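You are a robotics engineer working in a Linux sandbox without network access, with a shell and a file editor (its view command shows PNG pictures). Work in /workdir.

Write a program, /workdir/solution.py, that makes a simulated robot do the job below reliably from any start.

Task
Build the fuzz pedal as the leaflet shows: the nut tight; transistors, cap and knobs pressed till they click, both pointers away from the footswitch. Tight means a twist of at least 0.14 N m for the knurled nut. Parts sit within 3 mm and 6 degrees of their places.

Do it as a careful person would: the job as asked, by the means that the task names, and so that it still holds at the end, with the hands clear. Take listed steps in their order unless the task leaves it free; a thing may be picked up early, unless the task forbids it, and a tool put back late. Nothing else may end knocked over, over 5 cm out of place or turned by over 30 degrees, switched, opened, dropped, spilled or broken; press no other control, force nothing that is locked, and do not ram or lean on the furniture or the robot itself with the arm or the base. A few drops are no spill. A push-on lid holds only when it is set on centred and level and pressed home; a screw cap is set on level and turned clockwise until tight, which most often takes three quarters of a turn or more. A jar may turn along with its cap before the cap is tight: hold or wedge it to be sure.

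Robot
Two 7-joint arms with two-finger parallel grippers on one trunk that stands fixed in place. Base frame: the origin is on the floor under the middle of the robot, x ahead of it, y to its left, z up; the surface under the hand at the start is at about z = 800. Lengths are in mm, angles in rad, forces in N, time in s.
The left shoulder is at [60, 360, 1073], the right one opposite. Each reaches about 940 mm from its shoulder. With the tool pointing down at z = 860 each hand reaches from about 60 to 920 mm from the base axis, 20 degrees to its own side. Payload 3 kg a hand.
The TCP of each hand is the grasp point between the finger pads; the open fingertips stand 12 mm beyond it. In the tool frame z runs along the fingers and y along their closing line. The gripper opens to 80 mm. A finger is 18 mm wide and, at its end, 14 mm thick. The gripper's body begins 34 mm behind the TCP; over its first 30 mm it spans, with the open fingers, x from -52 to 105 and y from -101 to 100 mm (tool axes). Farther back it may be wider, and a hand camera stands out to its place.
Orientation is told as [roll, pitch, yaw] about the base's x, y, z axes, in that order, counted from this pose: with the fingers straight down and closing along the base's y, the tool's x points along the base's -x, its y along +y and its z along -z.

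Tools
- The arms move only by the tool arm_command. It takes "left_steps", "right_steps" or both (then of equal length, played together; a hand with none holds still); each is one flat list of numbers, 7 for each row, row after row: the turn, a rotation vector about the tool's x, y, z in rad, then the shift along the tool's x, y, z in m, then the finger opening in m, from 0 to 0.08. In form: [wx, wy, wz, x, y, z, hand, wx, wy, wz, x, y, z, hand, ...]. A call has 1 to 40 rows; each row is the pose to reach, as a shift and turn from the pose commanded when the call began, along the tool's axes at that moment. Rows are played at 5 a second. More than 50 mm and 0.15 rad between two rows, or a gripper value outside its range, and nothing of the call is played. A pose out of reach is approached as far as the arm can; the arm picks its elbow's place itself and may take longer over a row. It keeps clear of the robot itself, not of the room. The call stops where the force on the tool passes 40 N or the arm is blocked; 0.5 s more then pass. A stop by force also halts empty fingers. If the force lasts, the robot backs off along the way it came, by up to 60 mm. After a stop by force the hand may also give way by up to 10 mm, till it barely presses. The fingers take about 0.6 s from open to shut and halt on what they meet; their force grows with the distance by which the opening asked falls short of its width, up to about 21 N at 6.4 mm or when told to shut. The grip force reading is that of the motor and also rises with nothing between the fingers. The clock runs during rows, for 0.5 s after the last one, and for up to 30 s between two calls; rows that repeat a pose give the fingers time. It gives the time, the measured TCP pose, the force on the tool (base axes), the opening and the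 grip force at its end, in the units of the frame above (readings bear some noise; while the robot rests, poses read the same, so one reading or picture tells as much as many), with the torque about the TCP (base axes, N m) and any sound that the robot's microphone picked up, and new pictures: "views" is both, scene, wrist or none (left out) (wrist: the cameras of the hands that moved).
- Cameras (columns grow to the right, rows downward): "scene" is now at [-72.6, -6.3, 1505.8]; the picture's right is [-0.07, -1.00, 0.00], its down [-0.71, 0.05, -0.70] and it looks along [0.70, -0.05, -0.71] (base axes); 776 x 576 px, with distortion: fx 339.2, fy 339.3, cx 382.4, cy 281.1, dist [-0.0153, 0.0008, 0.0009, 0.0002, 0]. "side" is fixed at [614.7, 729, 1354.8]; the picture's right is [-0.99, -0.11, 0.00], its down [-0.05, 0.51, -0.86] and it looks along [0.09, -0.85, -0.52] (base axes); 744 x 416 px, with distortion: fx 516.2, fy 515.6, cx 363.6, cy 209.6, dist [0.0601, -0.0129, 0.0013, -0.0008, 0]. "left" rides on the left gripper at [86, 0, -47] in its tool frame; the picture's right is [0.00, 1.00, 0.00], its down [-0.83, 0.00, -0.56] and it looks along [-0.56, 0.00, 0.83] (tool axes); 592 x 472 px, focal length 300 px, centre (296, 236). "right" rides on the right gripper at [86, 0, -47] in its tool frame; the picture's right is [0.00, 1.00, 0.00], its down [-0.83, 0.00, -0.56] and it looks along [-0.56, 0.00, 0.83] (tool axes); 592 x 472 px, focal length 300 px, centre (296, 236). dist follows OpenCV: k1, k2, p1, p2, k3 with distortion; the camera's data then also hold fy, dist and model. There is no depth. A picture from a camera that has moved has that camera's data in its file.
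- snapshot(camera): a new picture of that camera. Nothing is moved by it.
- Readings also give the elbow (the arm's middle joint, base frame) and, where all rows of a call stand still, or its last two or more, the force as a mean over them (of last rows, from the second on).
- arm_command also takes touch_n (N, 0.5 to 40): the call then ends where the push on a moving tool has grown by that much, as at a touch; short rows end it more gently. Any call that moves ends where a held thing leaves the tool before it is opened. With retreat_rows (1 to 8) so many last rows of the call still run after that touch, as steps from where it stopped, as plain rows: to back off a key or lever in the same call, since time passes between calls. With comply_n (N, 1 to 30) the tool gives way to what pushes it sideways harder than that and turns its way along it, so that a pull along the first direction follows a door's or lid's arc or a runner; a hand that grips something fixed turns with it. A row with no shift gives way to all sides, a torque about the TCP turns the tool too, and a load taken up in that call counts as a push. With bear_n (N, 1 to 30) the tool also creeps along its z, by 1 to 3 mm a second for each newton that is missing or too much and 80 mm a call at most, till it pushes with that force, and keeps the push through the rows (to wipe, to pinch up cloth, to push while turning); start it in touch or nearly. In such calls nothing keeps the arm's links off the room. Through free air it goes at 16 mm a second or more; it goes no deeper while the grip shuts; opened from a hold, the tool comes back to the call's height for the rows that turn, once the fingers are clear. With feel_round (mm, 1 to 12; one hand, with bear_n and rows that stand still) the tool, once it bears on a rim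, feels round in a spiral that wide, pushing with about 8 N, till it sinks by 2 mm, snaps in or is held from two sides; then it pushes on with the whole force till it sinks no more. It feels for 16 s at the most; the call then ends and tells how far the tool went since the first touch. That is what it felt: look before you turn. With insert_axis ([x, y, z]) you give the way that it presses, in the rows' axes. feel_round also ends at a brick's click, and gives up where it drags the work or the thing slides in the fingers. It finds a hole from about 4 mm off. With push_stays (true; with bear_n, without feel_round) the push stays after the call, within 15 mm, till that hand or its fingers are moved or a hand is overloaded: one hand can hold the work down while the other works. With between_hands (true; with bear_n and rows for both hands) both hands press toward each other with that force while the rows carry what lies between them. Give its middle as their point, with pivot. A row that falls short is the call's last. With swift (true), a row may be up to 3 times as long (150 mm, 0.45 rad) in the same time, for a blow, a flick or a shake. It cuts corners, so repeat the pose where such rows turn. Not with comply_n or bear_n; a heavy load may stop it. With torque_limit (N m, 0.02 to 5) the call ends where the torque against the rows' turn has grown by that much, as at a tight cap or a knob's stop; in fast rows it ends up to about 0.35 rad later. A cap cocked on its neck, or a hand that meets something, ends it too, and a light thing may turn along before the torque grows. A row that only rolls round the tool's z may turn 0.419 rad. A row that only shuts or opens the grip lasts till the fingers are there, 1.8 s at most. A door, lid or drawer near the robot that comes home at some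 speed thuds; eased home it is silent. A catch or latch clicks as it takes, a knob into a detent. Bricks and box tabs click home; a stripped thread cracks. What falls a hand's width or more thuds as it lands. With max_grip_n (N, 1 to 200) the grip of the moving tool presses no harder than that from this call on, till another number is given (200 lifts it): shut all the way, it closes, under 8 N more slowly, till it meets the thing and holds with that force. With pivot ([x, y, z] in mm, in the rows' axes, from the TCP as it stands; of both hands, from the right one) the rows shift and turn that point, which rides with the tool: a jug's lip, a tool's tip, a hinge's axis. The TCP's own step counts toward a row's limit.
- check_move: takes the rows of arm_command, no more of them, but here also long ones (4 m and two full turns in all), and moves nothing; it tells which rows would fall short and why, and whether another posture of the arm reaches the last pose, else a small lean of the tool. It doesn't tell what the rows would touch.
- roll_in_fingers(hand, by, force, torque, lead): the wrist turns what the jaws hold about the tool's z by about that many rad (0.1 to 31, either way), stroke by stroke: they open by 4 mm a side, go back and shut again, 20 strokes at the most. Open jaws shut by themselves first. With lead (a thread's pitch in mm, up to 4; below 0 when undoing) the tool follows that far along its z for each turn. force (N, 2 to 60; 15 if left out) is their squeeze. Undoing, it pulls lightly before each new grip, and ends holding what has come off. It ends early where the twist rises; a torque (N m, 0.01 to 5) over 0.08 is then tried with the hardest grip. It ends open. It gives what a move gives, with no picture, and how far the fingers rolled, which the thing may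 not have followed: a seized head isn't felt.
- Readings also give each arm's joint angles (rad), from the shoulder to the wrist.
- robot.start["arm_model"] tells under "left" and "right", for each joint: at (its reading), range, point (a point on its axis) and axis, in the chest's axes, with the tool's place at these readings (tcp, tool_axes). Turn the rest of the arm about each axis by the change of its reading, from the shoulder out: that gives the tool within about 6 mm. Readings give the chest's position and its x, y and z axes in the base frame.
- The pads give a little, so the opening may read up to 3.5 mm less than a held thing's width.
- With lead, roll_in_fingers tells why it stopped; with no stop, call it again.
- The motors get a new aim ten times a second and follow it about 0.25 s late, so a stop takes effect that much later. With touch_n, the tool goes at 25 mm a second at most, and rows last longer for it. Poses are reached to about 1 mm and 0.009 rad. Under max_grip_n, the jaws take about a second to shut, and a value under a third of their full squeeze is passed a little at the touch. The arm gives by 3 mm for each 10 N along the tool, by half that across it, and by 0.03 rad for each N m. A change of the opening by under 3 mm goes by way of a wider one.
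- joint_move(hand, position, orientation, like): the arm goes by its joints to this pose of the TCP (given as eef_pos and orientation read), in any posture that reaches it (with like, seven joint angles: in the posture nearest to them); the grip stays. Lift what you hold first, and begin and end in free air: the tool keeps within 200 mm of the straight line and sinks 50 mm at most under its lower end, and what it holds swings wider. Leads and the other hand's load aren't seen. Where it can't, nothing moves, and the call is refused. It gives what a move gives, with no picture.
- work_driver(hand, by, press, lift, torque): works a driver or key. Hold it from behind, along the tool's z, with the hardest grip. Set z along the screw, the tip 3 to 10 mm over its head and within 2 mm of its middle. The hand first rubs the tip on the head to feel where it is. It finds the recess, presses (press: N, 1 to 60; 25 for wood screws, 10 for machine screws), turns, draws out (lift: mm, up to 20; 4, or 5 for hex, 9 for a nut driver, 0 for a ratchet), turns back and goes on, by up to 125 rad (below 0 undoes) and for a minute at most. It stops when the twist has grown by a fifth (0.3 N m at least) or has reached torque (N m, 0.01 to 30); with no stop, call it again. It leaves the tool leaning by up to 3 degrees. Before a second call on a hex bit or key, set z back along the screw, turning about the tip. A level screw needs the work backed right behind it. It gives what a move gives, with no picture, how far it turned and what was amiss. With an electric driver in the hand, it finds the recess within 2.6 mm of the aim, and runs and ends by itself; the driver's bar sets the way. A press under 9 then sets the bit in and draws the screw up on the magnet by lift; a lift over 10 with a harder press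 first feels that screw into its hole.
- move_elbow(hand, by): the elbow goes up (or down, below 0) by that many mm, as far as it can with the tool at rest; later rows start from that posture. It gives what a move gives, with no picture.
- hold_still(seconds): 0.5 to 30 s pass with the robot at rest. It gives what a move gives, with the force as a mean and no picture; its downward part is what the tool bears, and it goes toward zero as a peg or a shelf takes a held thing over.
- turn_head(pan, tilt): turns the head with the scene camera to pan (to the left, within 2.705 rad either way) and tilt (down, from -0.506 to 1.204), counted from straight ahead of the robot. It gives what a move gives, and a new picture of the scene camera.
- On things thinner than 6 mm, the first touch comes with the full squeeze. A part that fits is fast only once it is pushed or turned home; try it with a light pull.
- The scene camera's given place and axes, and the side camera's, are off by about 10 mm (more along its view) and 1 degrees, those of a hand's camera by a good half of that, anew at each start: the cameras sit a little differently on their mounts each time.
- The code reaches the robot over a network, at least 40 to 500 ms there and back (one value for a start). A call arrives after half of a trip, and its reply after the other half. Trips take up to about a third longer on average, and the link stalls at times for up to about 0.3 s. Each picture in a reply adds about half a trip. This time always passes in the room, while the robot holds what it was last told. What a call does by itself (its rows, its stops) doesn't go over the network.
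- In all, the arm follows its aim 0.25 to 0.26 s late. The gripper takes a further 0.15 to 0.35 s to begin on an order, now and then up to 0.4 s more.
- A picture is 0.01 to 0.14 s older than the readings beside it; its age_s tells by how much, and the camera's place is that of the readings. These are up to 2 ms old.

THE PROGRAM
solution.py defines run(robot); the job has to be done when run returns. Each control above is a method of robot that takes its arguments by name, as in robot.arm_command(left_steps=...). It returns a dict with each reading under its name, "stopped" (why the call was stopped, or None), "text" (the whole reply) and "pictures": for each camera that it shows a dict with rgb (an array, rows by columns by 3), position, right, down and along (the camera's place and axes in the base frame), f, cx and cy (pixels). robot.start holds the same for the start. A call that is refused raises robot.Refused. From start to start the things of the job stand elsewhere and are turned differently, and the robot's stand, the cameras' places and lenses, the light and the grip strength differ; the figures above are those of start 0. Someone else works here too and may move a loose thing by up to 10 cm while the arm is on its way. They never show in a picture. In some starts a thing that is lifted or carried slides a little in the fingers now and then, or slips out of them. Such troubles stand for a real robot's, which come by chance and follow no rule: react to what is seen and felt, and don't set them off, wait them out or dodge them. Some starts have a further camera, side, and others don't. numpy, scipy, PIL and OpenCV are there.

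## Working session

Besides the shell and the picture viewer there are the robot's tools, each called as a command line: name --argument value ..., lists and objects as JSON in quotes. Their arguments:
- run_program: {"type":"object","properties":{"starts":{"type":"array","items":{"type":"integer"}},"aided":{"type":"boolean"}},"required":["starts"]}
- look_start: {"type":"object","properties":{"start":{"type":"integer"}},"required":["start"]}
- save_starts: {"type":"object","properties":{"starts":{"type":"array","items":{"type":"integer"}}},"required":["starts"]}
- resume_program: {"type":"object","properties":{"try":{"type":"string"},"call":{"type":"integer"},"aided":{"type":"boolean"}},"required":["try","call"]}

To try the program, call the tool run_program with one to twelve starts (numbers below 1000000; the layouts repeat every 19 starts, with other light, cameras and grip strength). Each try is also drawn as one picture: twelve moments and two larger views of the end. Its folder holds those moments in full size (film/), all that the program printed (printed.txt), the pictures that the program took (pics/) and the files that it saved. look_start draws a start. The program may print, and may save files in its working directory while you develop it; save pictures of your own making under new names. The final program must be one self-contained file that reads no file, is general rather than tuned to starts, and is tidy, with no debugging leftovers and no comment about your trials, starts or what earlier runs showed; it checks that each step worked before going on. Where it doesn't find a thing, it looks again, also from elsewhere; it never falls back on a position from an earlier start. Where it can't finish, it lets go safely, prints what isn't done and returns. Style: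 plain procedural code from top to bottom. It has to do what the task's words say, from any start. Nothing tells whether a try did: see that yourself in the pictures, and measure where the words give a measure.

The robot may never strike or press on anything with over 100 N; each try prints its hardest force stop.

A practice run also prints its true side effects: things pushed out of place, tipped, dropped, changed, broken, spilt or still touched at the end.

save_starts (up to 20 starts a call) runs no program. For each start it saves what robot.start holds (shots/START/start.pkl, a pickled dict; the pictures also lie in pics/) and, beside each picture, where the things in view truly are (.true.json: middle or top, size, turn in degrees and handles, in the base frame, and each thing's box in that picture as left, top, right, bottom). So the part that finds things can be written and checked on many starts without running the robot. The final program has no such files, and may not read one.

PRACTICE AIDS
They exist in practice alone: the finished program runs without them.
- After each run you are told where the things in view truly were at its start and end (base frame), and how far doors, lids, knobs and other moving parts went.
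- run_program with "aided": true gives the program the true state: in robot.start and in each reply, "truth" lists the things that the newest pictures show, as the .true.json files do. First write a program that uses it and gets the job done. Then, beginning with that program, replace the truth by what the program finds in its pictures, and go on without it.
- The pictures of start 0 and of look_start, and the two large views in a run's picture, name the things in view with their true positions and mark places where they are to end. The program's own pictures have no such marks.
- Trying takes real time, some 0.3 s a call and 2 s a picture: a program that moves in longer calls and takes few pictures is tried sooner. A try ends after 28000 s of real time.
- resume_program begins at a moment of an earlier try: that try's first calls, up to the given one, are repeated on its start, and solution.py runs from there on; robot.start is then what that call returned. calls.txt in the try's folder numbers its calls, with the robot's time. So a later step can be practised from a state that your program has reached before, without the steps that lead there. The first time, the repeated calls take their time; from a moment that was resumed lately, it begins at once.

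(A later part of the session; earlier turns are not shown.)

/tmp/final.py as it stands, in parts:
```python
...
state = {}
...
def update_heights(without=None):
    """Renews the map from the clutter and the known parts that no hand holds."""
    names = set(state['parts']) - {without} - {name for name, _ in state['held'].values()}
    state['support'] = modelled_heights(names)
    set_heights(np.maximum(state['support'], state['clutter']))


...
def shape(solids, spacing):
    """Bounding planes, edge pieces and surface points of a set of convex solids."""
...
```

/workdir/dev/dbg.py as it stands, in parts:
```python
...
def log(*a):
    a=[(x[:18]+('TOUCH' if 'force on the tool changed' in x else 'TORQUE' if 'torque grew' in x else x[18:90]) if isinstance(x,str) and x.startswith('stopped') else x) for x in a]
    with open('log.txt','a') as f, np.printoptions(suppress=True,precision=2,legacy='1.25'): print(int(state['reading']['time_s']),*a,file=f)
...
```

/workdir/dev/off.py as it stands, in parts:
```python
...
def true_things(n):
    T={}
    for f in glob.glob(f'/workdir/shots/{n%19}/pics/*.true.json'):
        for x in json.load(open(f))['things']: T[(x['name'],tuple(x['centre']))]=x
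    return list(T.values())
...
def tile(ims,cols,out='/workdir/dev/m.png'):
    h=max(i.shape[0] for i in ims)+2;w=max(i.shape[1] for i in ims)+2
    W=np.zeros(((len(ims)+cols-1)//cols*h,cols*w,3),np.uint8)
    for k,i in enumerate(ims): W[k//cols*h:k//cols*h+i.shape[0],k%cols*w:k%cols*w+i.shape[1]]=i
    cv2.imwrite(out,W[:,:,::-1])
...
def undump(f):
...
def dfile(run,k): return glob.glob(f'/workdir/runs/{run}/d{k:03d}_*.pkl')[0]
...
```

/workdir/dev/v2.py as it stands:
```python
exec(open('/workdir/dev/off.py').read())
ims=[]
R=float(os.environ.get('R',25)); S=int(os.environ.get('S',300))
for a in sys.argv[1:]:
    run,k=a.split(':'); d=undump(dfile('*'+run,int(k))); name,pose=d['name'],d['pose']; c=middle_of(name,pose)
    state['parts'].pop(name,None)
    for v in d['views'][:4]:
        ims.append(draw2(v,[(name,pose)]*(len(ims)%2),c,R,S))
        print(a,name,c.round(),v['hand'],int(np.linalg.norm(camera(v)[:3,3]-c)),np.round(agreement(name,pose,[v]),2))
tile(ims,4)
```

```bash
cd /workdir && awk '$1>=280 && $1<=390' runs/043_start318/log.txt | sed 's/np.float64//g; s/  */ /g' | cut -c1-190 | head -40; cat dev/t_pinch.py; grep -h -A7 "plan transistor . ('right', 'rest', 1[0-9]" runs/04[0-3]_*/log.txt | grep -v "dump\|elbow" | sed 's/np.float64//g; s/  */ /g' | cut -c1-120 | head -70
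```

```text
296 elbow left [-45. -92. 33.] [-16. -35. 4.] 0.8 1.8 [-0.14 0.88 0.81] [0.19 0.72 0.32]
298 assembly 0.72 [-0. -0.1 -0.3] [715.1 49.6 812. ] -0.1 1 
298 inspect board [-0.7 0.4 0.1] [-0. 0. 0.5] [ 0.75 0.79 1878.84 0.17] True 
298 dump 6 inspect real 635
298 STEP fit_part transistor 1 0
320 locate transistor 1 [ 877.2 -174. 805.4] tilt 95 yaw 179.2 [ 0.87 0.6 170.21] off [0.5 0.3 0. ] 
320 dump 7 locate real 654
320 plan transistor 1 ('right', 'rest', 14.7, 15.0, 30, 50)
334 over transistor 1 [ 0.71 0.75 45.57 0.59] 0.4
334 dump 8 over real 669
340 down None [-0.4, 0.2, 0.1] 0.94
345 grip right 15.0 1.0 0.1
348 STEP fit_part transistor 1 1
364 locate transistor 1 [ 890.9 -184.3 815.2] tilt 95 yaw 126.5 [ 0.33 0.21 -38.48] off [ 13.7 -10.3 9.8] 
364 dump 9 locate real 698
383 dump 10 search real 711
383 spot transistor 1 [ 895. -196. 805.] 95 [ 0.81 0.63 160.25]
383 locate transistor 1 [ 894.8 -196.4 805.4] tilt 95 yaw 140.7 [0 0] off [0. 0. 0.] 
383 dump 11 locate real 714
383 spot transistor 1 [ 895. -196. 805.] 95 [ 0.81 0.63 160.25]
383 locate transistor 1 [ 894.8 -196.4 805.4] tilt 95 yaw 140.7 [0 0] off [0. 0. 0.] 
383 dump 12 locate real 716
383 spot transistor 1 [ 895. -196. 805.] 95 [ 0.81 0.63 160.25]
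383 spot transistor 1 [890. -49. 824.] 38 [ 0.42 0.82 144.78]
383 spot transistor 1 [936. -90. 807.] 80 [ 0.54 0.24 31.94]
383 spot transistor 1 [ 858. -255. 807.] 44 [ 0.44 0.45 54.89]
383 spot transistor 1 [886. -83. 808.] 0 [ 0.5 0.39 34.7 ]
383 spot transistor 1 [ 922. -126. 807.] 79 [ 0.55 0.23 34.43]
383 spot transistor 1 [ 858. -215. 806.] 33 [ 0.43 0.46 55.06]
383 spot transistor 1 [ 873. -112. 809.] 29 [ 0.4 0.46 42.77]
383 locate transistor 1 [ 894.8 -196.4 805.4] tilt 95 yaw 140.7 [0 0] off [0. 0. 0.] 
383 dump 13 locate real 723
exec(open('/workdir/dev/off.py').read())
np.set_printoptions(suppress=True,precision=2)
for f in sorted(glob.glob('/workdir/runs/0[34][0189]_*/log.txt')):
    if f[14:17]<'038': continue
    run=f.split('/')[3]; k=None
    for l in open(f):
        if 'dump' in l and 'locate' in l: k=int(l.split()[2])
        m=re.search(r"'rest', ([\d.]+), ([\d.]+),",l)
        if m and round(float(m.group(2))) in (15,21,22) and float(m.group(2)) not in (21.5,22):
            d=undump(dfile(run,k)); name=d['name']; state['parts'][name]=pose=d['pose']; state['misses']=[]; c=middle_of(name); note_clutter(d['pairs'],c)
            p=plan_grasp(name)
            if 'hand' not in p: print(run,name,c,'NONE',l[-50:].strip()); continue
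            ends=apply(inverse(p['closing']),[[0,0,0],[0,0,8],[0,0,16]]); T=pose@p['closing']
            print(run[-3:],name[:5],c.round(),m.group(1),'->',round(p['cost'],1),p['span'],np.minimum(9-np.abs(ends[...,0]),TIP-ends[...,2]),'lean',np.degrees(lean_of(T)).round(),'skew',np.degrees(np.arccos(abs(T[:3,1]@pose[:3,2]))).round())
425 plan transistor 2 ('right', 'rest', 12.7, 15.0, 29, 42)
434 over transistor 2 [ 0.57 0.74 35.1 0.61] 0.7
440 down stopped in row 4 (TOUCH 6.65
445 down stopped in row 8 (TOUCH 6.35
448 STEP fit_part transistor 2 2
464 locate transistor 2 [ 942.1 -171.8 805.4] tilt 95 yaw 167.4 [ 0.54 0.73 97.17] off [0.2 0.1 0. ] 
--
478 plan transistor 2 ('right', 'rest', 15.0, 16, 32, 45)
478 SHOVE transistor 2 right 5.0 [ 940. -201. 820.] [ 0.64 0.05 -0.77] [-5. 32. 0.]
496 behind 2.8
500 shoved None [ 936. -168. 825.]
502 STEP fit_part transistor 2 3
519 locate transistor 2 [ 943.3 -157.6 805.4] tilt 95 yaw -38.9 [ 0.54 0.7 89.69] off [ 5.3 -15. -0. ] 
531 assembly 0.78 [-0.1 -0.2 -0.1] [764.9 -49.5 812. ] 0.5 1 
--
531 plan transistor 2 ('right', 'rest', 12.2, 15.0, 26, 45)
541 over transistor 2 [ 0.58 0.8 38.73 0.81] 0.67
547 down stopped in row 4 (TOUCH 3.25
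552 down stopped in row 5 (TOUCH 5.12
557 grip right 15.0 4.7 37.4
559 set down transistor 2 [-55.9 77.81 2.03 0.08] 1.3 103
570 DROP transistor 2 [712. 26. 829.] 0.0
--
405 plan transistor 2 ('right', 'rest', 10.8, 15.0, 29, 45)
419 over transistor 2 [ 0.62 0.45 20.49 0.29] 0.29
422 down stopped in row 3 (TOUCH [-0.2, 0.5, 0.7] 12.76
429 down stopped in row 9 (TOUCH [0.1, 0.7, 0.7] 12.92
435 down stopped in row 11 TOUCH [0.2, -0.3, -0.3] 12.82
438 STEP fit_part transistor 2 2
455 locate transistor 2 [ 952.9 -188.2 805.4] tilt 95 yaw -110.9 [ 0.77 0.63 137.09] off [-1.3 -2.6 0. ] 
--
470 plan transistor 2 ('right', 'rest', 12.9, 15.0, 29, 44)
478 over transistor 2 [ 0.73 0.78 46.53 0.78] 0.45
481 down stopped in row 3 (TOUCH [0.3, 0.4, 0.1] 10.62
488 down stopped in row 10 TOUCH [-0.6, -0.9, 0.4] 10.65
495 down stopped in row 10 TOUCH [-0.7, 0.1, 0.6] 9.71
497 STEP fit_part transistor 2 3
514 locate transistor 2 [ 952.5 -188.4 805.4] tilt 95 yaw -112.9 [ 0.82 0.63 149.64] off [-0.3 -0.2 -0. ] 
--
530 plan transistor 2 ('right', 'rest', 14.7, 15.0, 29, 44)
538 over transistor 2 [ 0.74 0.74 45.48 0.79] 0.2
541 down stopped in row 3 (TOUCH [-0.3, 0.4, -0.4] 12.72
548 down stopped in row 10 TOUCH [0.1, -0.1, -0.2] 12.82
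554 down stopped in row 10 TOUCH [-0.5, 0.2, 0.6] 12.41
557 STEP fit_part transistor 2 4
576 locate transistor 2 [ 952.7 -188.3 805.4] tilt 95 yaw -114.7 [ 0.84 0.61 152.5 ] off [0.1 0.1 0. ] 
--
586 plan transistor 2 ('right', 'rest', 17.0, 15.0, 29, 47)
586 SHOVE transistor 2 right 5.9 [ 950. -217. 820.] [ 0.69 -0.09 -0.71] [-11. 45. 0.]
604 behind 7.0
608 over transistor 2 [ 0.72 0.75 44.64 0.82] 0.26
611 down stopped in row 3 (TOUCH [1.0, 0.0, -0.3] 11.56
618 down stopped in row 10 TOUCH [0.4, -0.4, 0.8] 10.73
626 down None [0.6, -0.3, 0.0] 1.81
--
320 plan transistor 1 ('right', 'rest', 14.7, 15.0, 30, 50)
334 over transistor 1 [ 0.71 0.75 45.57 0.59] 0.4
340 down None [-0.4, 0.2, 0.1] 0.94
345 grip right 15.0 1.0 0.1
348 STEP fit_part transistor 1 1
364 locate transistor 1 [ 890.9 -184.3 815.2] tilt 95 yaw 126.5 [ 0.33 0.21 -38.48] off [ 13.7 -10.3 9.8] 
--
369 plan transistor 2 ('right', 'rest', 12.3, 15.0, 29, 44)
382 over transistor 2 [ 0.59 0.76 36.58 0.73] 0.45
386 down stopped in row 2 (TOUCH [0.3, -0.3, 0.9] 7.36
394 down None [0.3, 0.5, -0.2] 0.56
396 grip right 15.0 16.6 25.5
398 set down transistor 2 [-56.15 77.17 -0.53 0.05] 1.2 99
417 STEP fit_part transistor 2 1
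--
```

```bash
cd /workdir && cat > dev/t_14.py <<'E'
exec(open('/workdir/dev/off.py').read())
np.set_printoptions(suppress=True,precision=2)
d=undump(dfile('043_start318',8)); v=d['views'][0]; 
ims=[v['rgb'][::-1,::-1].copy()]
d2=undump(dfile('043_start318',10))
ims+= [d2['views'][0]['rgb'][::-1,::-1].copy()]
update_heights()
H=state['heights'][0][150:850,100:1000]
im=cv2.applyColorMap(np.uint8(np.clip((H-795)/280,0,1)**0.5*255),cv2.COLORMAP_TURBO)[::-1,::-1,::-1]
im=np.ascontiguousarray(im)
for p in ((877,-175),(895,-197)):
    cv2.circle(im,(int(899-(p[1]+750-100)),int(699-(p[0]-250-150))),5,(255,255,255),1)
ims.append(cv2.resize(im,(592,460),interpolation=cv2.INTER_AREA))
f=cv2.imread('/workdir/runs/043_start318/film/'+sorted(os.listdir('/workdir/runs/043_start318/film'))[0])[:,:,::-1]
ims.append(cv2.resize(f,(592,int(592*f.shape[0]/f.shape[1]))))
tile(ims,2)
for x in range(560,960,30): print(x,state['heights'][0][x-250,750-330:750-150:15].astype(int))
for t in true_things(14):
    if 'leaf' in t['name']: print(t)
E
python3 dev/t_14.py
```

```text
560 [800 800 800 800 800 800 800 800 800 800 800 800]
590 [800 800 800 800 800 800 800 800 800 800 800 800]
620 [819 819 819 819 819 815 810 800 811 811 811 811]
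650 [879 879 879 879 879 875 870 854 811 811 811 811]
680 [939 939 939 939 939 935 930 913 811 811 811 811]
710 [999 999 999 999 999 995 990 973 811 811 811 811]
740 [1059 1059 1059 1059 1059 1055 1050 1033  811  811  811  811]
770 [1061 1061 1061 1061 1061 1061 1061 1070  811  811  818  817]
800 [897 897 897 897 897 905 922 956 811 811 811 811]
830 [800 800 800 800 800 800 800 836 800 800 800 800]
860 [800 800 800 800 800 800 800 800 808 800 800 800]
890 [800 800 800 800 800 807 800 800 810 800 800 800]
920 [800 800 800 800 800 800 800 800 800 800 800 800]
950 [800 800 800 800 800 800 800 800 800 800 800 800]
{'name': 'fuzz pedal leaflet', 'centre': [715.0, -435.0, 933.0], 'size': [420.0, 193.0, 265.0], 'yaw': -90.0, 'tilt': 0, 'foot_top_z': [800.0, 1065.0]}
```

View /workdir/dev/m.png

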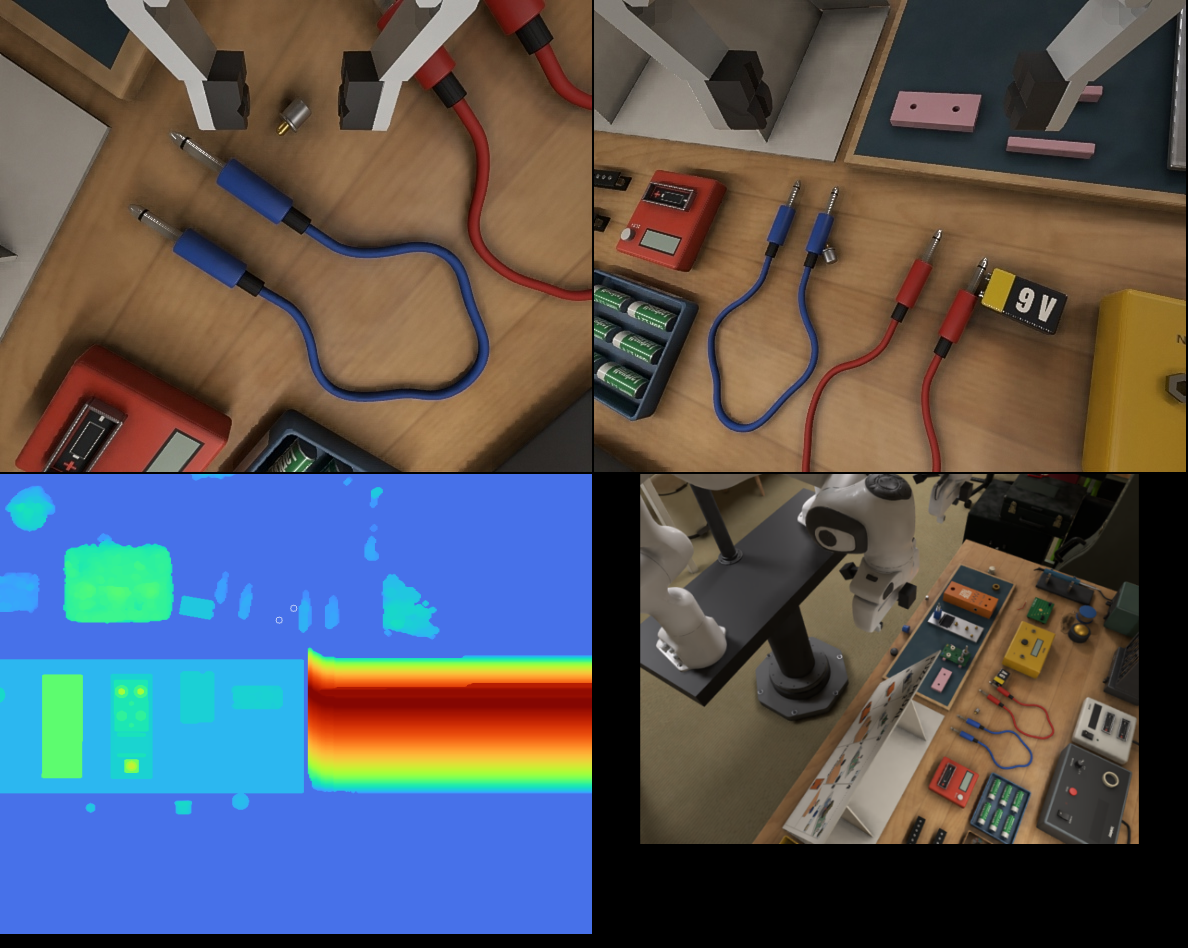

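```bash
cd /workdir && for d in runs/0[34]*_start*; do s=${d##*start}; if [ $((s%19)) = 14 ] && [ -f $d/log.txt ]; then echo == $d; grep -A8 "locate transistor . \[ *8[4-9].\.\?.\? *-1[4-9]" $d/log.txt | grep -v "dump\|elbow\|spot\|inspect\|assembly" | sed 's/np.float64//g; s/  */ /g' | cut -c1-125 | head -16; fi; done; for s in 325 344; do echo == $s; grep -A12 "locate transistor . \[ *9[0-9].\.\?.\? *-1[4-9]" runs/043_start$s/log.txt | grep -v "dump\|elbow\|spot\|inspect\|assembly" | sed 's/np.float64//g; s/  */ /g' | cut -c1-125 | head -24; done
```

```text
== runs/036_start204
229 locate transistor 2 [ 877. -173.8 805.4] tilt 95 yaw -37.0 [ 0.72 0.52 140.04] off [ 1.3 0.6 -0. ] TRUE [877.0, -175.0, 8
229 ASIDE transistor 2 None
229 STEP fit_part board 0
253 locate board [759.4 -50. 840.4] tilt 0 yaw 0.0 [ 0.77 0.77 1939.02] off [-0. 0.1 0.5] TRUE [759.0, -50.0, 840.0] y-90.0 t
253 plan board ('right', 'seat', 0.1, 48.2, 62, 5)
277 over board [ 0.74 0.74 380.31] 0.22
--
434 locate transistor 2 [ 877. -174. 805.4] tilt 95 yaw 178.8 [ 0.74 0.52 146. ] off [-0. -0.2 0. ] TRUE [877.0, -175.0, 806.
434 NO PLAN transistor 2 False
434 plan transistor 2 None
434 STEP fit_part transistor 2 1
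452 locate transistor 2 [ 877. -174. 805.4] tilt 95 yaw -100.4 [ 0.74 0.51 139.94] off [0. 0. 0.] TRUE [877.0, -175.0, 806.0]
482 NO PLAN transistor 2 False
482 plan transistor 2 None
482 STEP fit_part transistor 2 2
513 locate transistor 2 [ 877. -173.9 805.4] tilt 95 yaw 173.6 [ 0.74 0.51 143.44] off [ 0. 0.1 -0. ] TRUE [877.0, -175.0, 80
== runs/038_start223
322 locate transistor 1 [ 876.9 -174. 805.4] tilt 95 yaw -9.4 [ 0.7 0.65 165.52] off [0.5 0.3 0. ] TRUE [877.0, -175.0, 806.0
322 plan transistor 1 ('right', 'rest', 12.3, 15, 25, 50)
351 over transistor 1 [ 0.54 0.71 32.46] 0.52
356 down None 0.68
361 grip right 15 12.9 40.6
363 set down transistor 1 [-49.51 -85.11 -0.54 0.53] 0.8 82
385 STEP fit_part transistor 1 1
== runs/039_start242
301 locate transistor 1 [ 877.1 -174. 805.4] tilt 95 yaw -5.2 [ 0.71 0.64 166.85] off [0.9 0. 0. ] 
301 plan transistor 1 ('right', 'rest', 11.5, 15.0, 29, 49)
328 over transistor 1 [ 0.59 0.74 36.27] 0.89
333 down None 1.56
337 grip right 15.0 13.5 23.2
339 set down transistor 1 [-49.5 -84.73 -0.25 0.48] 0.8 81
360 STEP fit_part transistor 1 1
== runs/041_start261
152 locate transistor 1 [ 876.8 -174.8 803.1] tilt 95 yaw -24.8 [0 0] off [0. 0. 0.] 
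--
212 locate transistor 1 [ 877.1 -175.5 803.8] tilt 114 yaw 3.2 [ 0.74 0.7 147.58] off [-0.1 -0.5 -1.6] 
212 ASIDE transistor 1 15.358220180211728
212 SHOVE transistor 1 right 217.2 [ 903. -174. 816.] [ 0.37 -0.38 -0.85] [-32. 2. 0.]
228 over transistor 1 [ 0.46 0.59 19.71 0.45] 1.16
233 down None [-1.1, 0.0, 0.2] 0.57
237 grip right 15.0 10.1 23.6
239 set down transistor 1 [-49.95 -84.21 -0.92 0.35] 0.6 91
--
428 locate transistor 1 [ 844.2 -141.3 803.3] tilt 95 yaw -15.4 [ 0.78 0.67 151.86] off [0.3 0.1 0.2] 
428 plan transistor 1 ('right', 'rest', 9.5, 15.0, 25, 15)
438 over transistor 1 [ 0.59 0.58 27.94 0.72] 0.36
442 down None [0.2, -0.3, -0.4] 1.5
446 grip right 15.0 9.9 24.0
448 set down transistor 1 [-49.93 -85.36 1.3 0.22] 0.6 93
== runs/043_start318
320 locate transistor 1 [ 877.2 -174. 805.4] tilt 95 yaw 179.2 [ 0.87 0.6 170.21] off [0.5 0.3 0. ] 
320 plan transistor 1 ('right', 'rest', 14.7, 15.0, 30, 50)
334 over transistor 1 [ 0.71 0.75 45.57 0.59] 0.4
340 down None [-0.4, 0.2, 0.1] 0.94
345 grip right 15.0 1.0 0.1
348 STEP fit_part transistor 1 1
364 locate transistor 1 [ 890.9 -184.3 815.2] tilt 95 yaw 126.5 [ 0.33 0.21 -38.48] off [ 13.7 -10.3 9.8] 
383 locate transistor 1 [ 894.8 -196.4 805.4] tilt 95 yaw 140.7 [0 0] off [0. 0. 0.] 
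383 locate transistor 1 [ 894.8 -196.4 805.4] tilt 95 yaw 140.7 [0 0] off [0. 0. 0.] 
--
383 locate transistor 1 [ 894.8 -196.4 805.4] tilt 95 yaw 140.7 [0 0] off [0. 0. 0.] 
--
651 locate transistor 2 [ 894.8 -196.5 805.4] tilt 95 yaw -49.2 [0 0] off [0. 0. 0.] 
--
798 locate transistor 2 [ 895. -196.8 805.4] tilt 95 yaw 134.5 [0 0] off [0. 0. 0.] 
798 STEP fit_part transistor 2 1
== 325
369 locate transistor 2 [ 942.2 -171.5 804. ] tilt 91 yaw 163.4 [ 0.75 0.72 153.69] off [ 1.2 0.2 -1.4] 
369 plan transistor 2 ('right', 'rest', 12.3, 15.0, 29, 44)
382 over transistor 2 [ 0.59 0.76 36.58 0.73] 0.45
386 down stopped in row 2 (TOUCH [0.3, -0.3, 0.9] 7.36
394 down None [0.3, 0.5, -0.2] 0.56
396 grip right 15.0 16.6 25.5
398 set down transistor 2 [-56.15 77.17 -0.53 0.05] 1.2 99
417 STEP fit_part transistor 2 1
441 locate transistor 2 [703.9 29.6 817.3] tilt 95 yaw 7.7 [ 0.81 0.77 186.67] off [-3.2 3.9 -1.3] 
== 344
908 locate transistor 2 [ 941.9 -171.3 805.4] tilt 95 yaw 170.0 [ 0.67 0.68 120.27] off [ 1. -0.1 -0. ] 
908 plan transistor 2 ('right', 'rest', 10.5, 15.0, 29, 44)
921 over transistor 2 [ 0.63 0.78 41.25 0.5 ] 0.65
927 down stopped in row 4 (TOUCH [0.8, -0.9, 0.5] 6.75
934 down None [0.0, -0.1, 0.5] 0.93
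937 grip right 15.0 16.2 34.9
940 set down transistor 2 [-55.24 77.94 2.08 0. ] 1.3 100
957 STEP fit_part transistor 2 1
```

```bash
cd /workdir && sed -n 1,400p src/10_arm.py | awk '/^def take_reading/,0'
```

```text
def take_reading(reply):
    """Keeps the readings, counts the clicks, and follows what the hands hold."""
    state['reading'].update(reply)
    state['clicks'] += sum(text.count('snap') for text in reply['text'].split('\n') if text.startswith('heard:'))
    for line in reply['text'].split('\n'): line.startswith('heard:') and log('  ', line)  #DBG
    for hand, (name, load) in list(state['held'].items()):
        state['parts'][name] = tool_pose(hand) @ load
        if width(hand) < 1.2 or 'left the tool' in (reply.get('stopped') or ''):
            log('  DROP', name, middle_of(name).round(), round(width(hand), 1))  #DBG
            del state['held'][hand]
            lose(name)
    return reply


def lose(name):
    state['last seen'][name] = middle_of(name)
    del state['parts'][name]


def tool_pose(hand):
    reading = state['reading']
    turn = Rotation.from_euler('xyz', reading[hand + '_orientation']).as_rotvec()
    return pose_of(reading[hand + '_eef_pos'], turn) @ DOWN


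def joints(hand):
    return np.array(state['reading'][hand + '_joint angles'], float)


def width(hand):
    return state['reading'][hand + '_gripper_width']


def other_hand(hand):
    return HANDS[hand == 'left']


def forward(hand, angles):
    """Tool poses, joint axes and joint points for rows of joint angles."""
    arm = state['arms'][hand]
    moved = np.tile(state['chest'], (len(angles), 1, 1))
    axes, points = [], []
    for i in range(7):
        axis, point = unit(np.array(arm['axis'][i])), np.array(arm['point'][i])
        axes.append(moved[:, :3, :3] @ axis)
        points.append(apply(moved, [point])[:, 0])
        turned = pose_of(point, np.outer(angles[:, i] - arm['at'][i], axis))
        moved = moved @ turned @ pose_of(-point)
    tool = pose_of(arm['tcp'], Rotation.from_matrix(np.transpose(arm['tool_axes'])).as_rotvec())
    return moved @ tool, np.stack(axes, 1), np.stack(points, 1)


def shoulder(hand):
    return apply(state['chest'], state['arms'][hand]['point'])[1]


def solve_joints(hand, poses):
    """Joint angles for tool poses with the elbow up, and by how much each is out of reach (mm, or rad / 100)."""
    along = poses[:, :3, 2]
    forearm = flange = poses[:, :3, 3] - HAND_LENGTH * along - shoulder(hand)
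    for _ in range(12):
        pivot = unit(np.cross(forearm, along))
        wrist = flange - WRIST_OFFSET * np.cross(along, pivot)
        reach = np.linalg.norm(wrist, axis=1)
        bend = np.arccos(np.clip((reach ** 2 - UPPER_ARM ** 2 - LOWER_ARM ** 2) / (2 * UPPER_ARM * LOWER_ARM), -1, 1))
        lean = angle_between(wrist, UP) - np.arctan2(LOWER_ARM * np.sin(bend), UPPER_ARM + LOWER_ARM * np.cos(bend))
        level = unit(wrist * [1, 1, 0])
        slope = (lean + bend + ELBOW_OFFSETS[1])[:, None]
        forearm = level * np.sin(slope) + UP * np.cos(slope)
    swing, turn, last = SIDE[hand] * np.array([-heading(wrist), twist(np.cross(UP, level), pivot, -forearm),
                                               twist(np.cross(along, pivot), -poses[:, :3, 0], -along)])
    angles = np.c_[swing, lean - ELBOW_OFFSETS[0], 0 * lean, bend + sum(ELBOW_OFFSETS), turn,
                   angle_between(forearm, along), MIDDLE_ROLL + wrapped(last - MIDDLE_ROLL)]
    low, high = np.transpose(state['arms'][hand]['range'])
    beyond = np.c_[low + 0.15 - angles, angles + 0.15 - high, 0.25 + 0.2 * np.abs(turn) - angles[:, 5]].max(1)
    return angles, np.maximum(100 * beyond, reach + 1.5 - UPPER_ARM - LOWER_ARM)


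def line(start, goal, step=45.0, turn_step=0.13):
    """Poses along the straight line from start (left out) to goal."""
    shift, turn = goal[:3, 3] - start[:3, 3], turn_of(goal @ inverse(start))
    count = int(max(1, np.ceil(np.linalg.norm(shift) / step), np.ceil(np.linalg.norm(turn) / turn_step)))
    share = np.arange(1, count + 1)[:, None] / count
    return list(pose_of(start[:3, 3] + share * shift, share * turn) @ pose_of(turn=turn_of(start)))


def follow(robot, hand, poses, opening=None, **options):
    """Plays the poses as rows. Returns why the arm stopped early, or None."""
    if opening is not None:
        state['opening'][hand] = float(np.clip(opening, 0, 80))
    origin = tool_pose(hand)
    for first in range(0, len(poses), 40):
        batch = np.array(poses[first:first + 40])
        steps = inverse(origin) @ batch
        rows = np.c_[turn_of(steps), steps[:, :3, 3] / 1000, np.full(len(steps), state['opening'][hand] / 1000)]
        reply = take_reading(robot.arm_command(**{hand + '_steps': rows.ravel().tolist()}, **options))
        if 'limit' in (reply['stopped'] or '') or 'block' in (reply['stopped'] or ''): log('  HARD', hand, reply['stopped'][8:150], tool_pose(hand)[:3, 3].round(), reply[hand + '_ft_force'], width(hand))  #DBG
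        origin = batch[-1]
        if reply['stopped'] or miss(hand, origin) > 25:
            return reply['stopped'] or FELL_SHORT
    return None


def move(robot, hand, goal, step=45.0, opening=None, **options):
    return follow(robot, hand, line(tool_pose(hand), goal, step), opening, **options)


def sweep(robot, hand, path, opening=None, step=45.0):
    """Follows a path of close poses in as few rows as will do, and dwells for one row at its end."""
    rows = [tool_pose(hand)]
    for pose, after in zip(path[:-1], path[1:]):
        if len(line(rows[-1], after, step)) > 1:
            rows += line(rows[-1], pose, step)
    return follow(robot, hand, rows[1:] + line(rows[-1], path[-1], step) + [path[-1]], opening)


def set_opening(robot, hand, opening, **options):
    follow(robot, hand, [tool_pose(hand)], opening, **options)


def miss(hand, goal):
    """How far the tool is from a pose, with a turn counted at 50 mm from the TCP."""
    offset = inverse(goal) @ tool_pose(hand)
    return np.linalg.norm(offset[:3, 3]) + 50 * np.linalg.norm(turn_of(offset))


def approach(robot, hand, goal, gaps, step, force, way=-UP, point=(0, 0, 0)):
    """Comes up to a pose along one way, halting at these gaps to average out the arm's play at one point of the tool.

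    The last stretch is gone in short steps. Returns why it stopped early, or None."""
    stopped = move(robot, hand, pose_of(-gaps[0] * way) @ goal, 4, touch_n=max(force, 4))
    for count, gap in enumerate(gaps[1:], 2):
        error = apply(goal, [point])[0] - apply(tool_pose(hand), [point])[0]
        shift = (error @ way - gap) * way + (error - (error @ way) * way) / count
        options = {'step': step, 'touch_n': force} if count == len(gaps) else {'step': 4, 'touch_n': max(force, 4)}
        stopped = stopped or move(robot, hand, pose_of(shift) @ tool_pose(hand), **options)
    return stopped


def start_state(robot):
    start = robot.start
    chest = pose_of(start['chest position'], Rotation.from_matrix(np.transpose(start['chest axes'])).as_rotvec())
    state.clear()
    state.update(arms=start['arm_model'], chest=chest, reading={}, clicks=0, random=np.random.default_rng(0),
                 parts={}, held={}, fitted=['base'], fastened=[], askew=set(), doubts=[], misses=[],
                 clutter=np.zeros(MAP_SIZE, np.float32), tint={hand: MAT_TINT for hand in HANDS},
                 opening={hand: 80.0 for hand in HANDS}, correction={hand: np.eye(4) for hand in HANDS})
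    state['last seen'] = {}
    take_reading(start)
```

```bash
cd /workdir && cat > dev/t_tr.py <<'E'
import glob,re
def nums(s): return [float(x) for x in re.findall(r'-?\d+\.?\d*(?:e-?\d+)?',s)]
rows=[]
for f in sorted(glob.glob('/workdir/runs/0[34]*/log.txt')):
    if f[14:17]<'039' or 'resum' in f: continue
    name=None; low=[]; 
    L=[re.sub(r' +',' ',l.replace('np.float64','').strip()) for l in open(f)]
    for i,l in enumerate(L):
        w=l.split()
        if len(w)<2: continue
        if w[1]=='STEP': name=' '.join(w[3:-1]) if w[2]=='fit_part' else None; low=[]; lean=None
        if w[1]=='plan': pl=l.split('(')[1]
        if w[1] in('lowered','peck'): low.append(nums(l[l.rindex('['):])[2])
        if w[1]=='inspect' and name and name.startswith('trans') and name in l and low:
            b=re.findall(r'\[[^\]]*\]',l); o=nums(b[0]); t=nums(b[1])
            nxt=[x for x in L[i+1:] if 'inspect '+name in x][:1]
            n=nums(re.findall(r'\[[^\]]*\]',nxt[0])[0])[2] if nxt else None
            rows.append((o[2],f[14:26],name[-1],low[0],low[-1],len(low),round((t[0]**2+t[1]**2)**.5),w[-1],n,nxt and nxt[0].split()[-1],pl[-22:]))
rows.sort()
import collections
print(len(rows),collections.Counter(round(r[0]*2)/2 for r in rows))
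for r in rows:
    if r[0]>1.2 or r[7]=='False' or r[9]=='False': print(*r)
import numpy as np
print(np.percentile([r[4] for r in rows],[5,25,50,75,95]))
E
python3 dev/t_tr.py; grep -n "transistor" src/40_models.py; grep -n -i "socket" src/40_models.py
```

```text
70:    'transistor': shape([lathe('brass', ((2.5, 0), (4.2, 1), (4.2, 6))), drum('tin', 11.2, 5.6, 6.2), drum('tin', 9.2, 6, 16)], 1.0),
49:SOCKET_X, POT_X, PAIR_Y = -15.5, 21.5, (14.4, -14.4)
63:                       drum('cream', 12.3, 0.5, 8, SOCKET_X, y), drum('black', 4.9, 7, 8.08, SOCKET_X, y),Traceback (most recent call last):
  File "/workdir/dev/t_tr.py", line 12, in <module>
    if w[1]=='plan': pl=l.split('(')[1]
                        ~~~~~~~~~~~~^^^
IndexError: list index out of range
```

```bash
cd /workdir && sed -i "s/pl=l.split('(')\[1\]/pl=l/" dev/t_tr.py && python3 dev/t_tr.py
```

```text
97 Counter({0.0: 40, 0.5: 31, -0.5: 10, 1.0: 9, 1.5: 2, 2.0: 2, -7.0: 1, -5.5: 1, -2.0: 1})
-7.2 043_start322 2 -0.41 -0.41 1 15 False 0.0 False at', 7.1, 9.2, 17, 32)
-5.3 043_start344 1 0.9 0.9 1 20 False 0.3 True ass', 2.5, 4.2, 18, 4)
-2.1 041_start292 1 0.14 0.14 1 5 True 10.4 False eat', 0.1, 9.2, 23, 0)
-0.6 040_start241 2 -0.01 -0.01 1 3 True -5.4 False eat', 2.0, 9.2, 22, 3)
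-0.0 040_start235 2 2.85 1.95 7 7 True -4.4 False ss', 3.2, 4.2, 10, 10)
0.0 043_start322 2 2.33 0.82 3 13 False -0.4 True ass', 2.6, 4.2, 18, 5)
0.2 039_start243 1 -0.13 -0.13 1 4 True 0.7 False ass', 2.3, 4.2, 18, 1)
0.2 040_start245 1 -0.96 -0.96 1 13 False 0.2 True eat', 0.2, 9.2, 23, 2)
0.2 040_start254 1 -0.52 -0.52 1 16 False 1.0 True eat', 0.1, 9.2, 23, 0)
0.2 041_start292 1 2.0 0.3 2 11 False -2.1 True eat', 0.1, 9.2, 23, 0)
0.8 043_start307 2 0.1 0.1 1 3 False 0.9 True at', 0.4, 9.2, 23, 10)
0.9 041_start270 1 0.77 0.77 1 3 True -6.0 False at', 2.9, 9.2, 22, 26)
1.3 043_start313 2 1.49 0.92 3 5 True -6.1 True at', 0.9, 9.2, 23, 20)
1.5 041_start270 1 1.88 2.2 7 2 True -4.4 True ass', 4.8, 4.2, 15, 8)
1.8 039_start228 1 1.42 2.72 7 3 True 1.0 True ass', 2.3, 4.2, 18, 4)
2.2 043_start308 1 1.47 0.86 2 5 True -6.0 False at', 2.8, 9.2, 23, 27)
[-0.598 -0.02   0.35   0.68   1.116]
```

```bash
cd /workdir && R=35 S=330 python3 dev/v2.py 043_start308:19 043_start308:21 043_start308:23 043_start322:$(grep -B1 "over cap" runs/043_start322/log.txt | head -0; grep -A1 "over cap \[ *0\. " runs/043_start322/log.txt | grep dump | head -1 | awk '{print $3}') >/dev/null; grep "pinch\|SHOVE" runs/04[013]*/log.txt | wc -l; grep -h -A12 "locate transistor . \[.* 83[0-9]\.[0-9 ]*\] tilt \(9\|8\)" runs/0[34][0139]_*/log.txt | grep "plan\|grip\|SHOVE\|down\|tilt [89]" | sed 's/np.float64//g; s/  */ /g' | cut -c1-100
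```

```text
16
561 locate transistor 1 [774. 6.6 832.4] tilt 95 yaw 171.1 [ 0.72 0.76 150.17] off [-1. -0.7 -0. ] 
575 plan transistor 1 ('left', 'rest', 16.4, 15.0, 31, 13)
575 SHOVE transistor 1 left 7.6 [795. 9. 847.] [ 0.41 0.17 -0.9 ] [-45. 7. 0.]
614 locate transistor 1 [769.2 6.6 832.5] tilt 95 yaw 86.1 [ 0.65 0.75 131.73] off [ 0.7 -2.3 0. ] 
630 plan transistor 1 ('left', 'rest', 13.2, 15.0, 25, 8)
649 down None [0.9, 0.6, 1.0] 0.83
654 grip left 15.0 10.6 37.3
656 set down transistor 1 [-76.52 -57.5 -1.62 0.07] 2.9 94
1503 locate transistor 2 [733.9 63.2 831.7] tilt 95 yaw -113.0 [ -0.03 0.57 -10.29] off [ -4.8 4.1 -
```

View /workdir/dev/m.png

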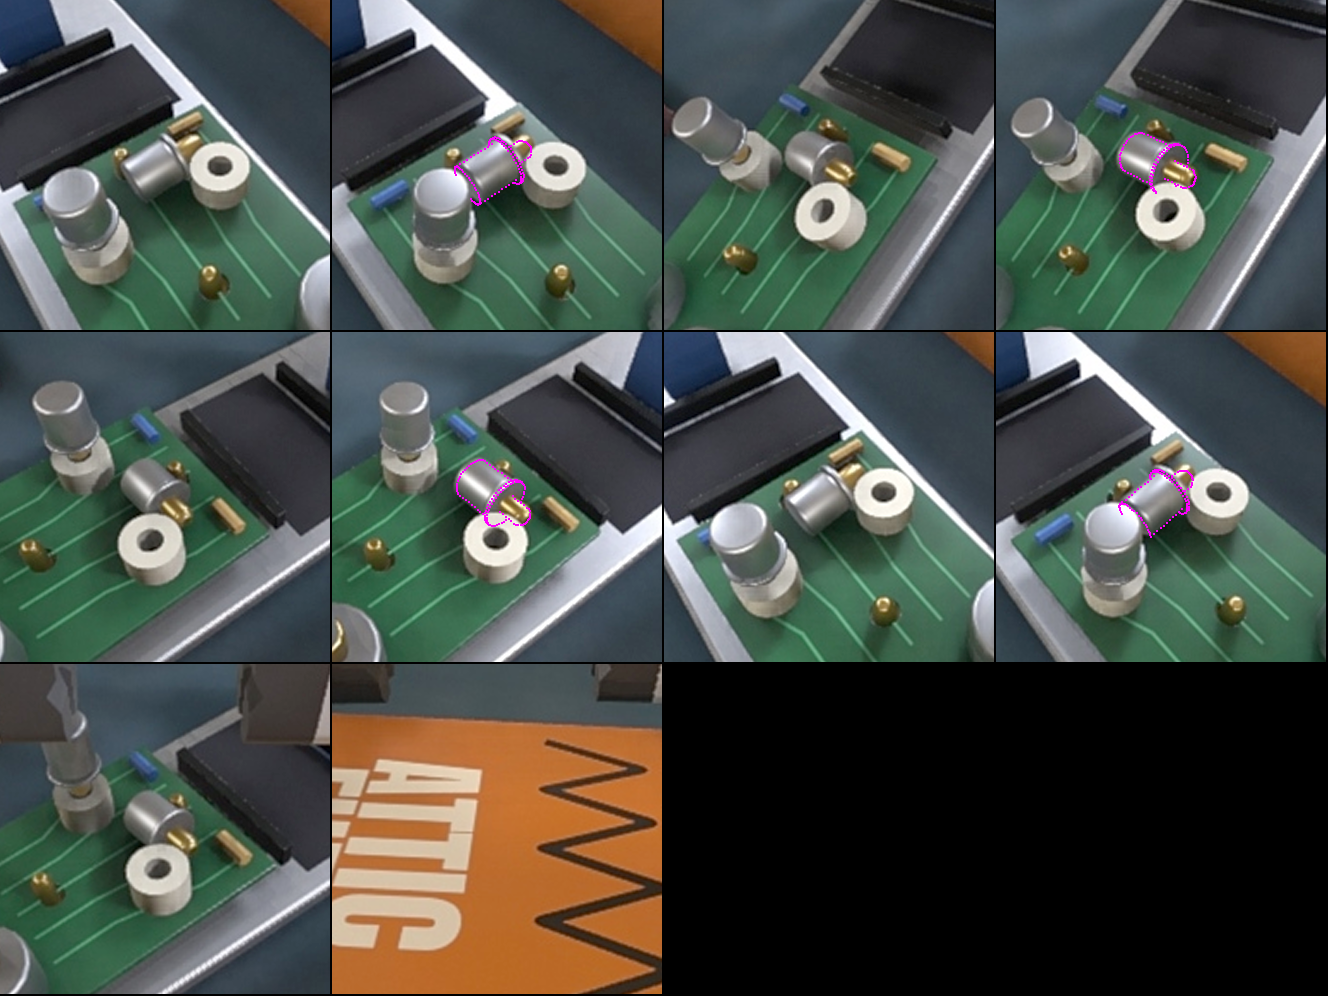

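```bash
cd /workdir && grep -n "def in_sight" -A22 src/50_fit.py; grep -n "def agreement" -A26 src/50_fit.py
```

```text
42:def in_sight(view, points, name):
43-    """Which points lie in the picture with neither a finger nor another part in front of them."""
44-    eye, pixels = camera(view)[:3, 3], project(view, points)
45-    shown = ((pixels > 3) & (pixels < np.array(view['rgb'].shape[1::-1]) - 4)).all(1)
46-    screens = [(shape_of(other), pose) for other, pose in state['parts'].items() if other not in name]
47-    rays = unit(points - eye)
48-    for model, pose in screens + [(FINGER, pose) for pose in view['fingers']]:
49-        middle = pose[:3, :3] @ model['middle'] + pose[:3, 3] - eye
50-        behind = shown & (middle @ middle - (rays @ middle) ** 2 < model['size'] @ model['size'] / 4)
51-        if behind.any():
52-            shown[behind] = first_hit(model, pose, [eye], points[behind] + 0.6 * UP) == 1
53-    return shown
54-
55-
56-def outline(model, eye):
57-    """The model's edges as an eye in its own frame sees them: points, directions and lengths."""
58-    point, piece, first, second = np.swapaxes(model['edges'], 0, 1)
59-    ray = eye - point
60-    faces = (np.einsum('ij,ij->i', first, ray) > 0) * 1 + (np.einsum('ij,ij->i', second, ray) > 0)
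61-    keep = np.flatnonzero((faces == 1) | ((faces == 2) & (np.einsum('ij,ij->i', first, second) < 0.5)))
62-    keep = keep[first_hit(model, np.eye(4), [eye], point[keep]) == 1]
63-    along = np.sum(piece[keep] * unit(ray[keep]), 1)
64-    lengths = np.sqrt(np.maximum(np.sum(piece[keep] ** 2, 1) - along ** 2, 0))
129:def agreement(name, pose, views):
130-    """How well the pictures bear out the part at this pose: the share of its edges that they show, the share of its
131-    surface that has the right colour, the weight of all this evidence, and the share of its brass that looks like brass."""
132-    model = shape_of(name)
133-    edges, areas = np.array([0, 5.0]), {colour: np.array([0, 1.0]) for colour in {'brass', *model['colours']}}
134-    for view in views:
135-        points, pieces, lengths = shown_edges(view, name, pose)
136-        if len(points) > 4:
137-            _, distances, clearness = nearest_edges(view, pose, points, pieces, 0.8)
138-            edges += [np.minimum(2 * clearness, 1) * np.exp(-0.5 * (distances / 0.7) ** 2) @ lengths, lengths.sum()]
139-        points, colours, patches = surface(model, eye_in(pose, view))
140-        shown = in_sight(view, apply(pose, points), name)
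141-        for colour in set(colours[shown]):
142-            these = shown & (colours == colour)
143-            found = likeness(sample(view['rgb'], project(view, apply(pose, points[these]))), view['hand'], colour)
144-            areas[colour] += [found @ patches[these], patches[these].sum()]
145-    area = sum(areas.values())
146-    weight = edges @ [1, -0.45] + area @ [1, -0.3] / (2 * model['spacing'])
147-    return np.divide(*edges), np.divide(*area), weight, np.divide(*areas['brass'])
```

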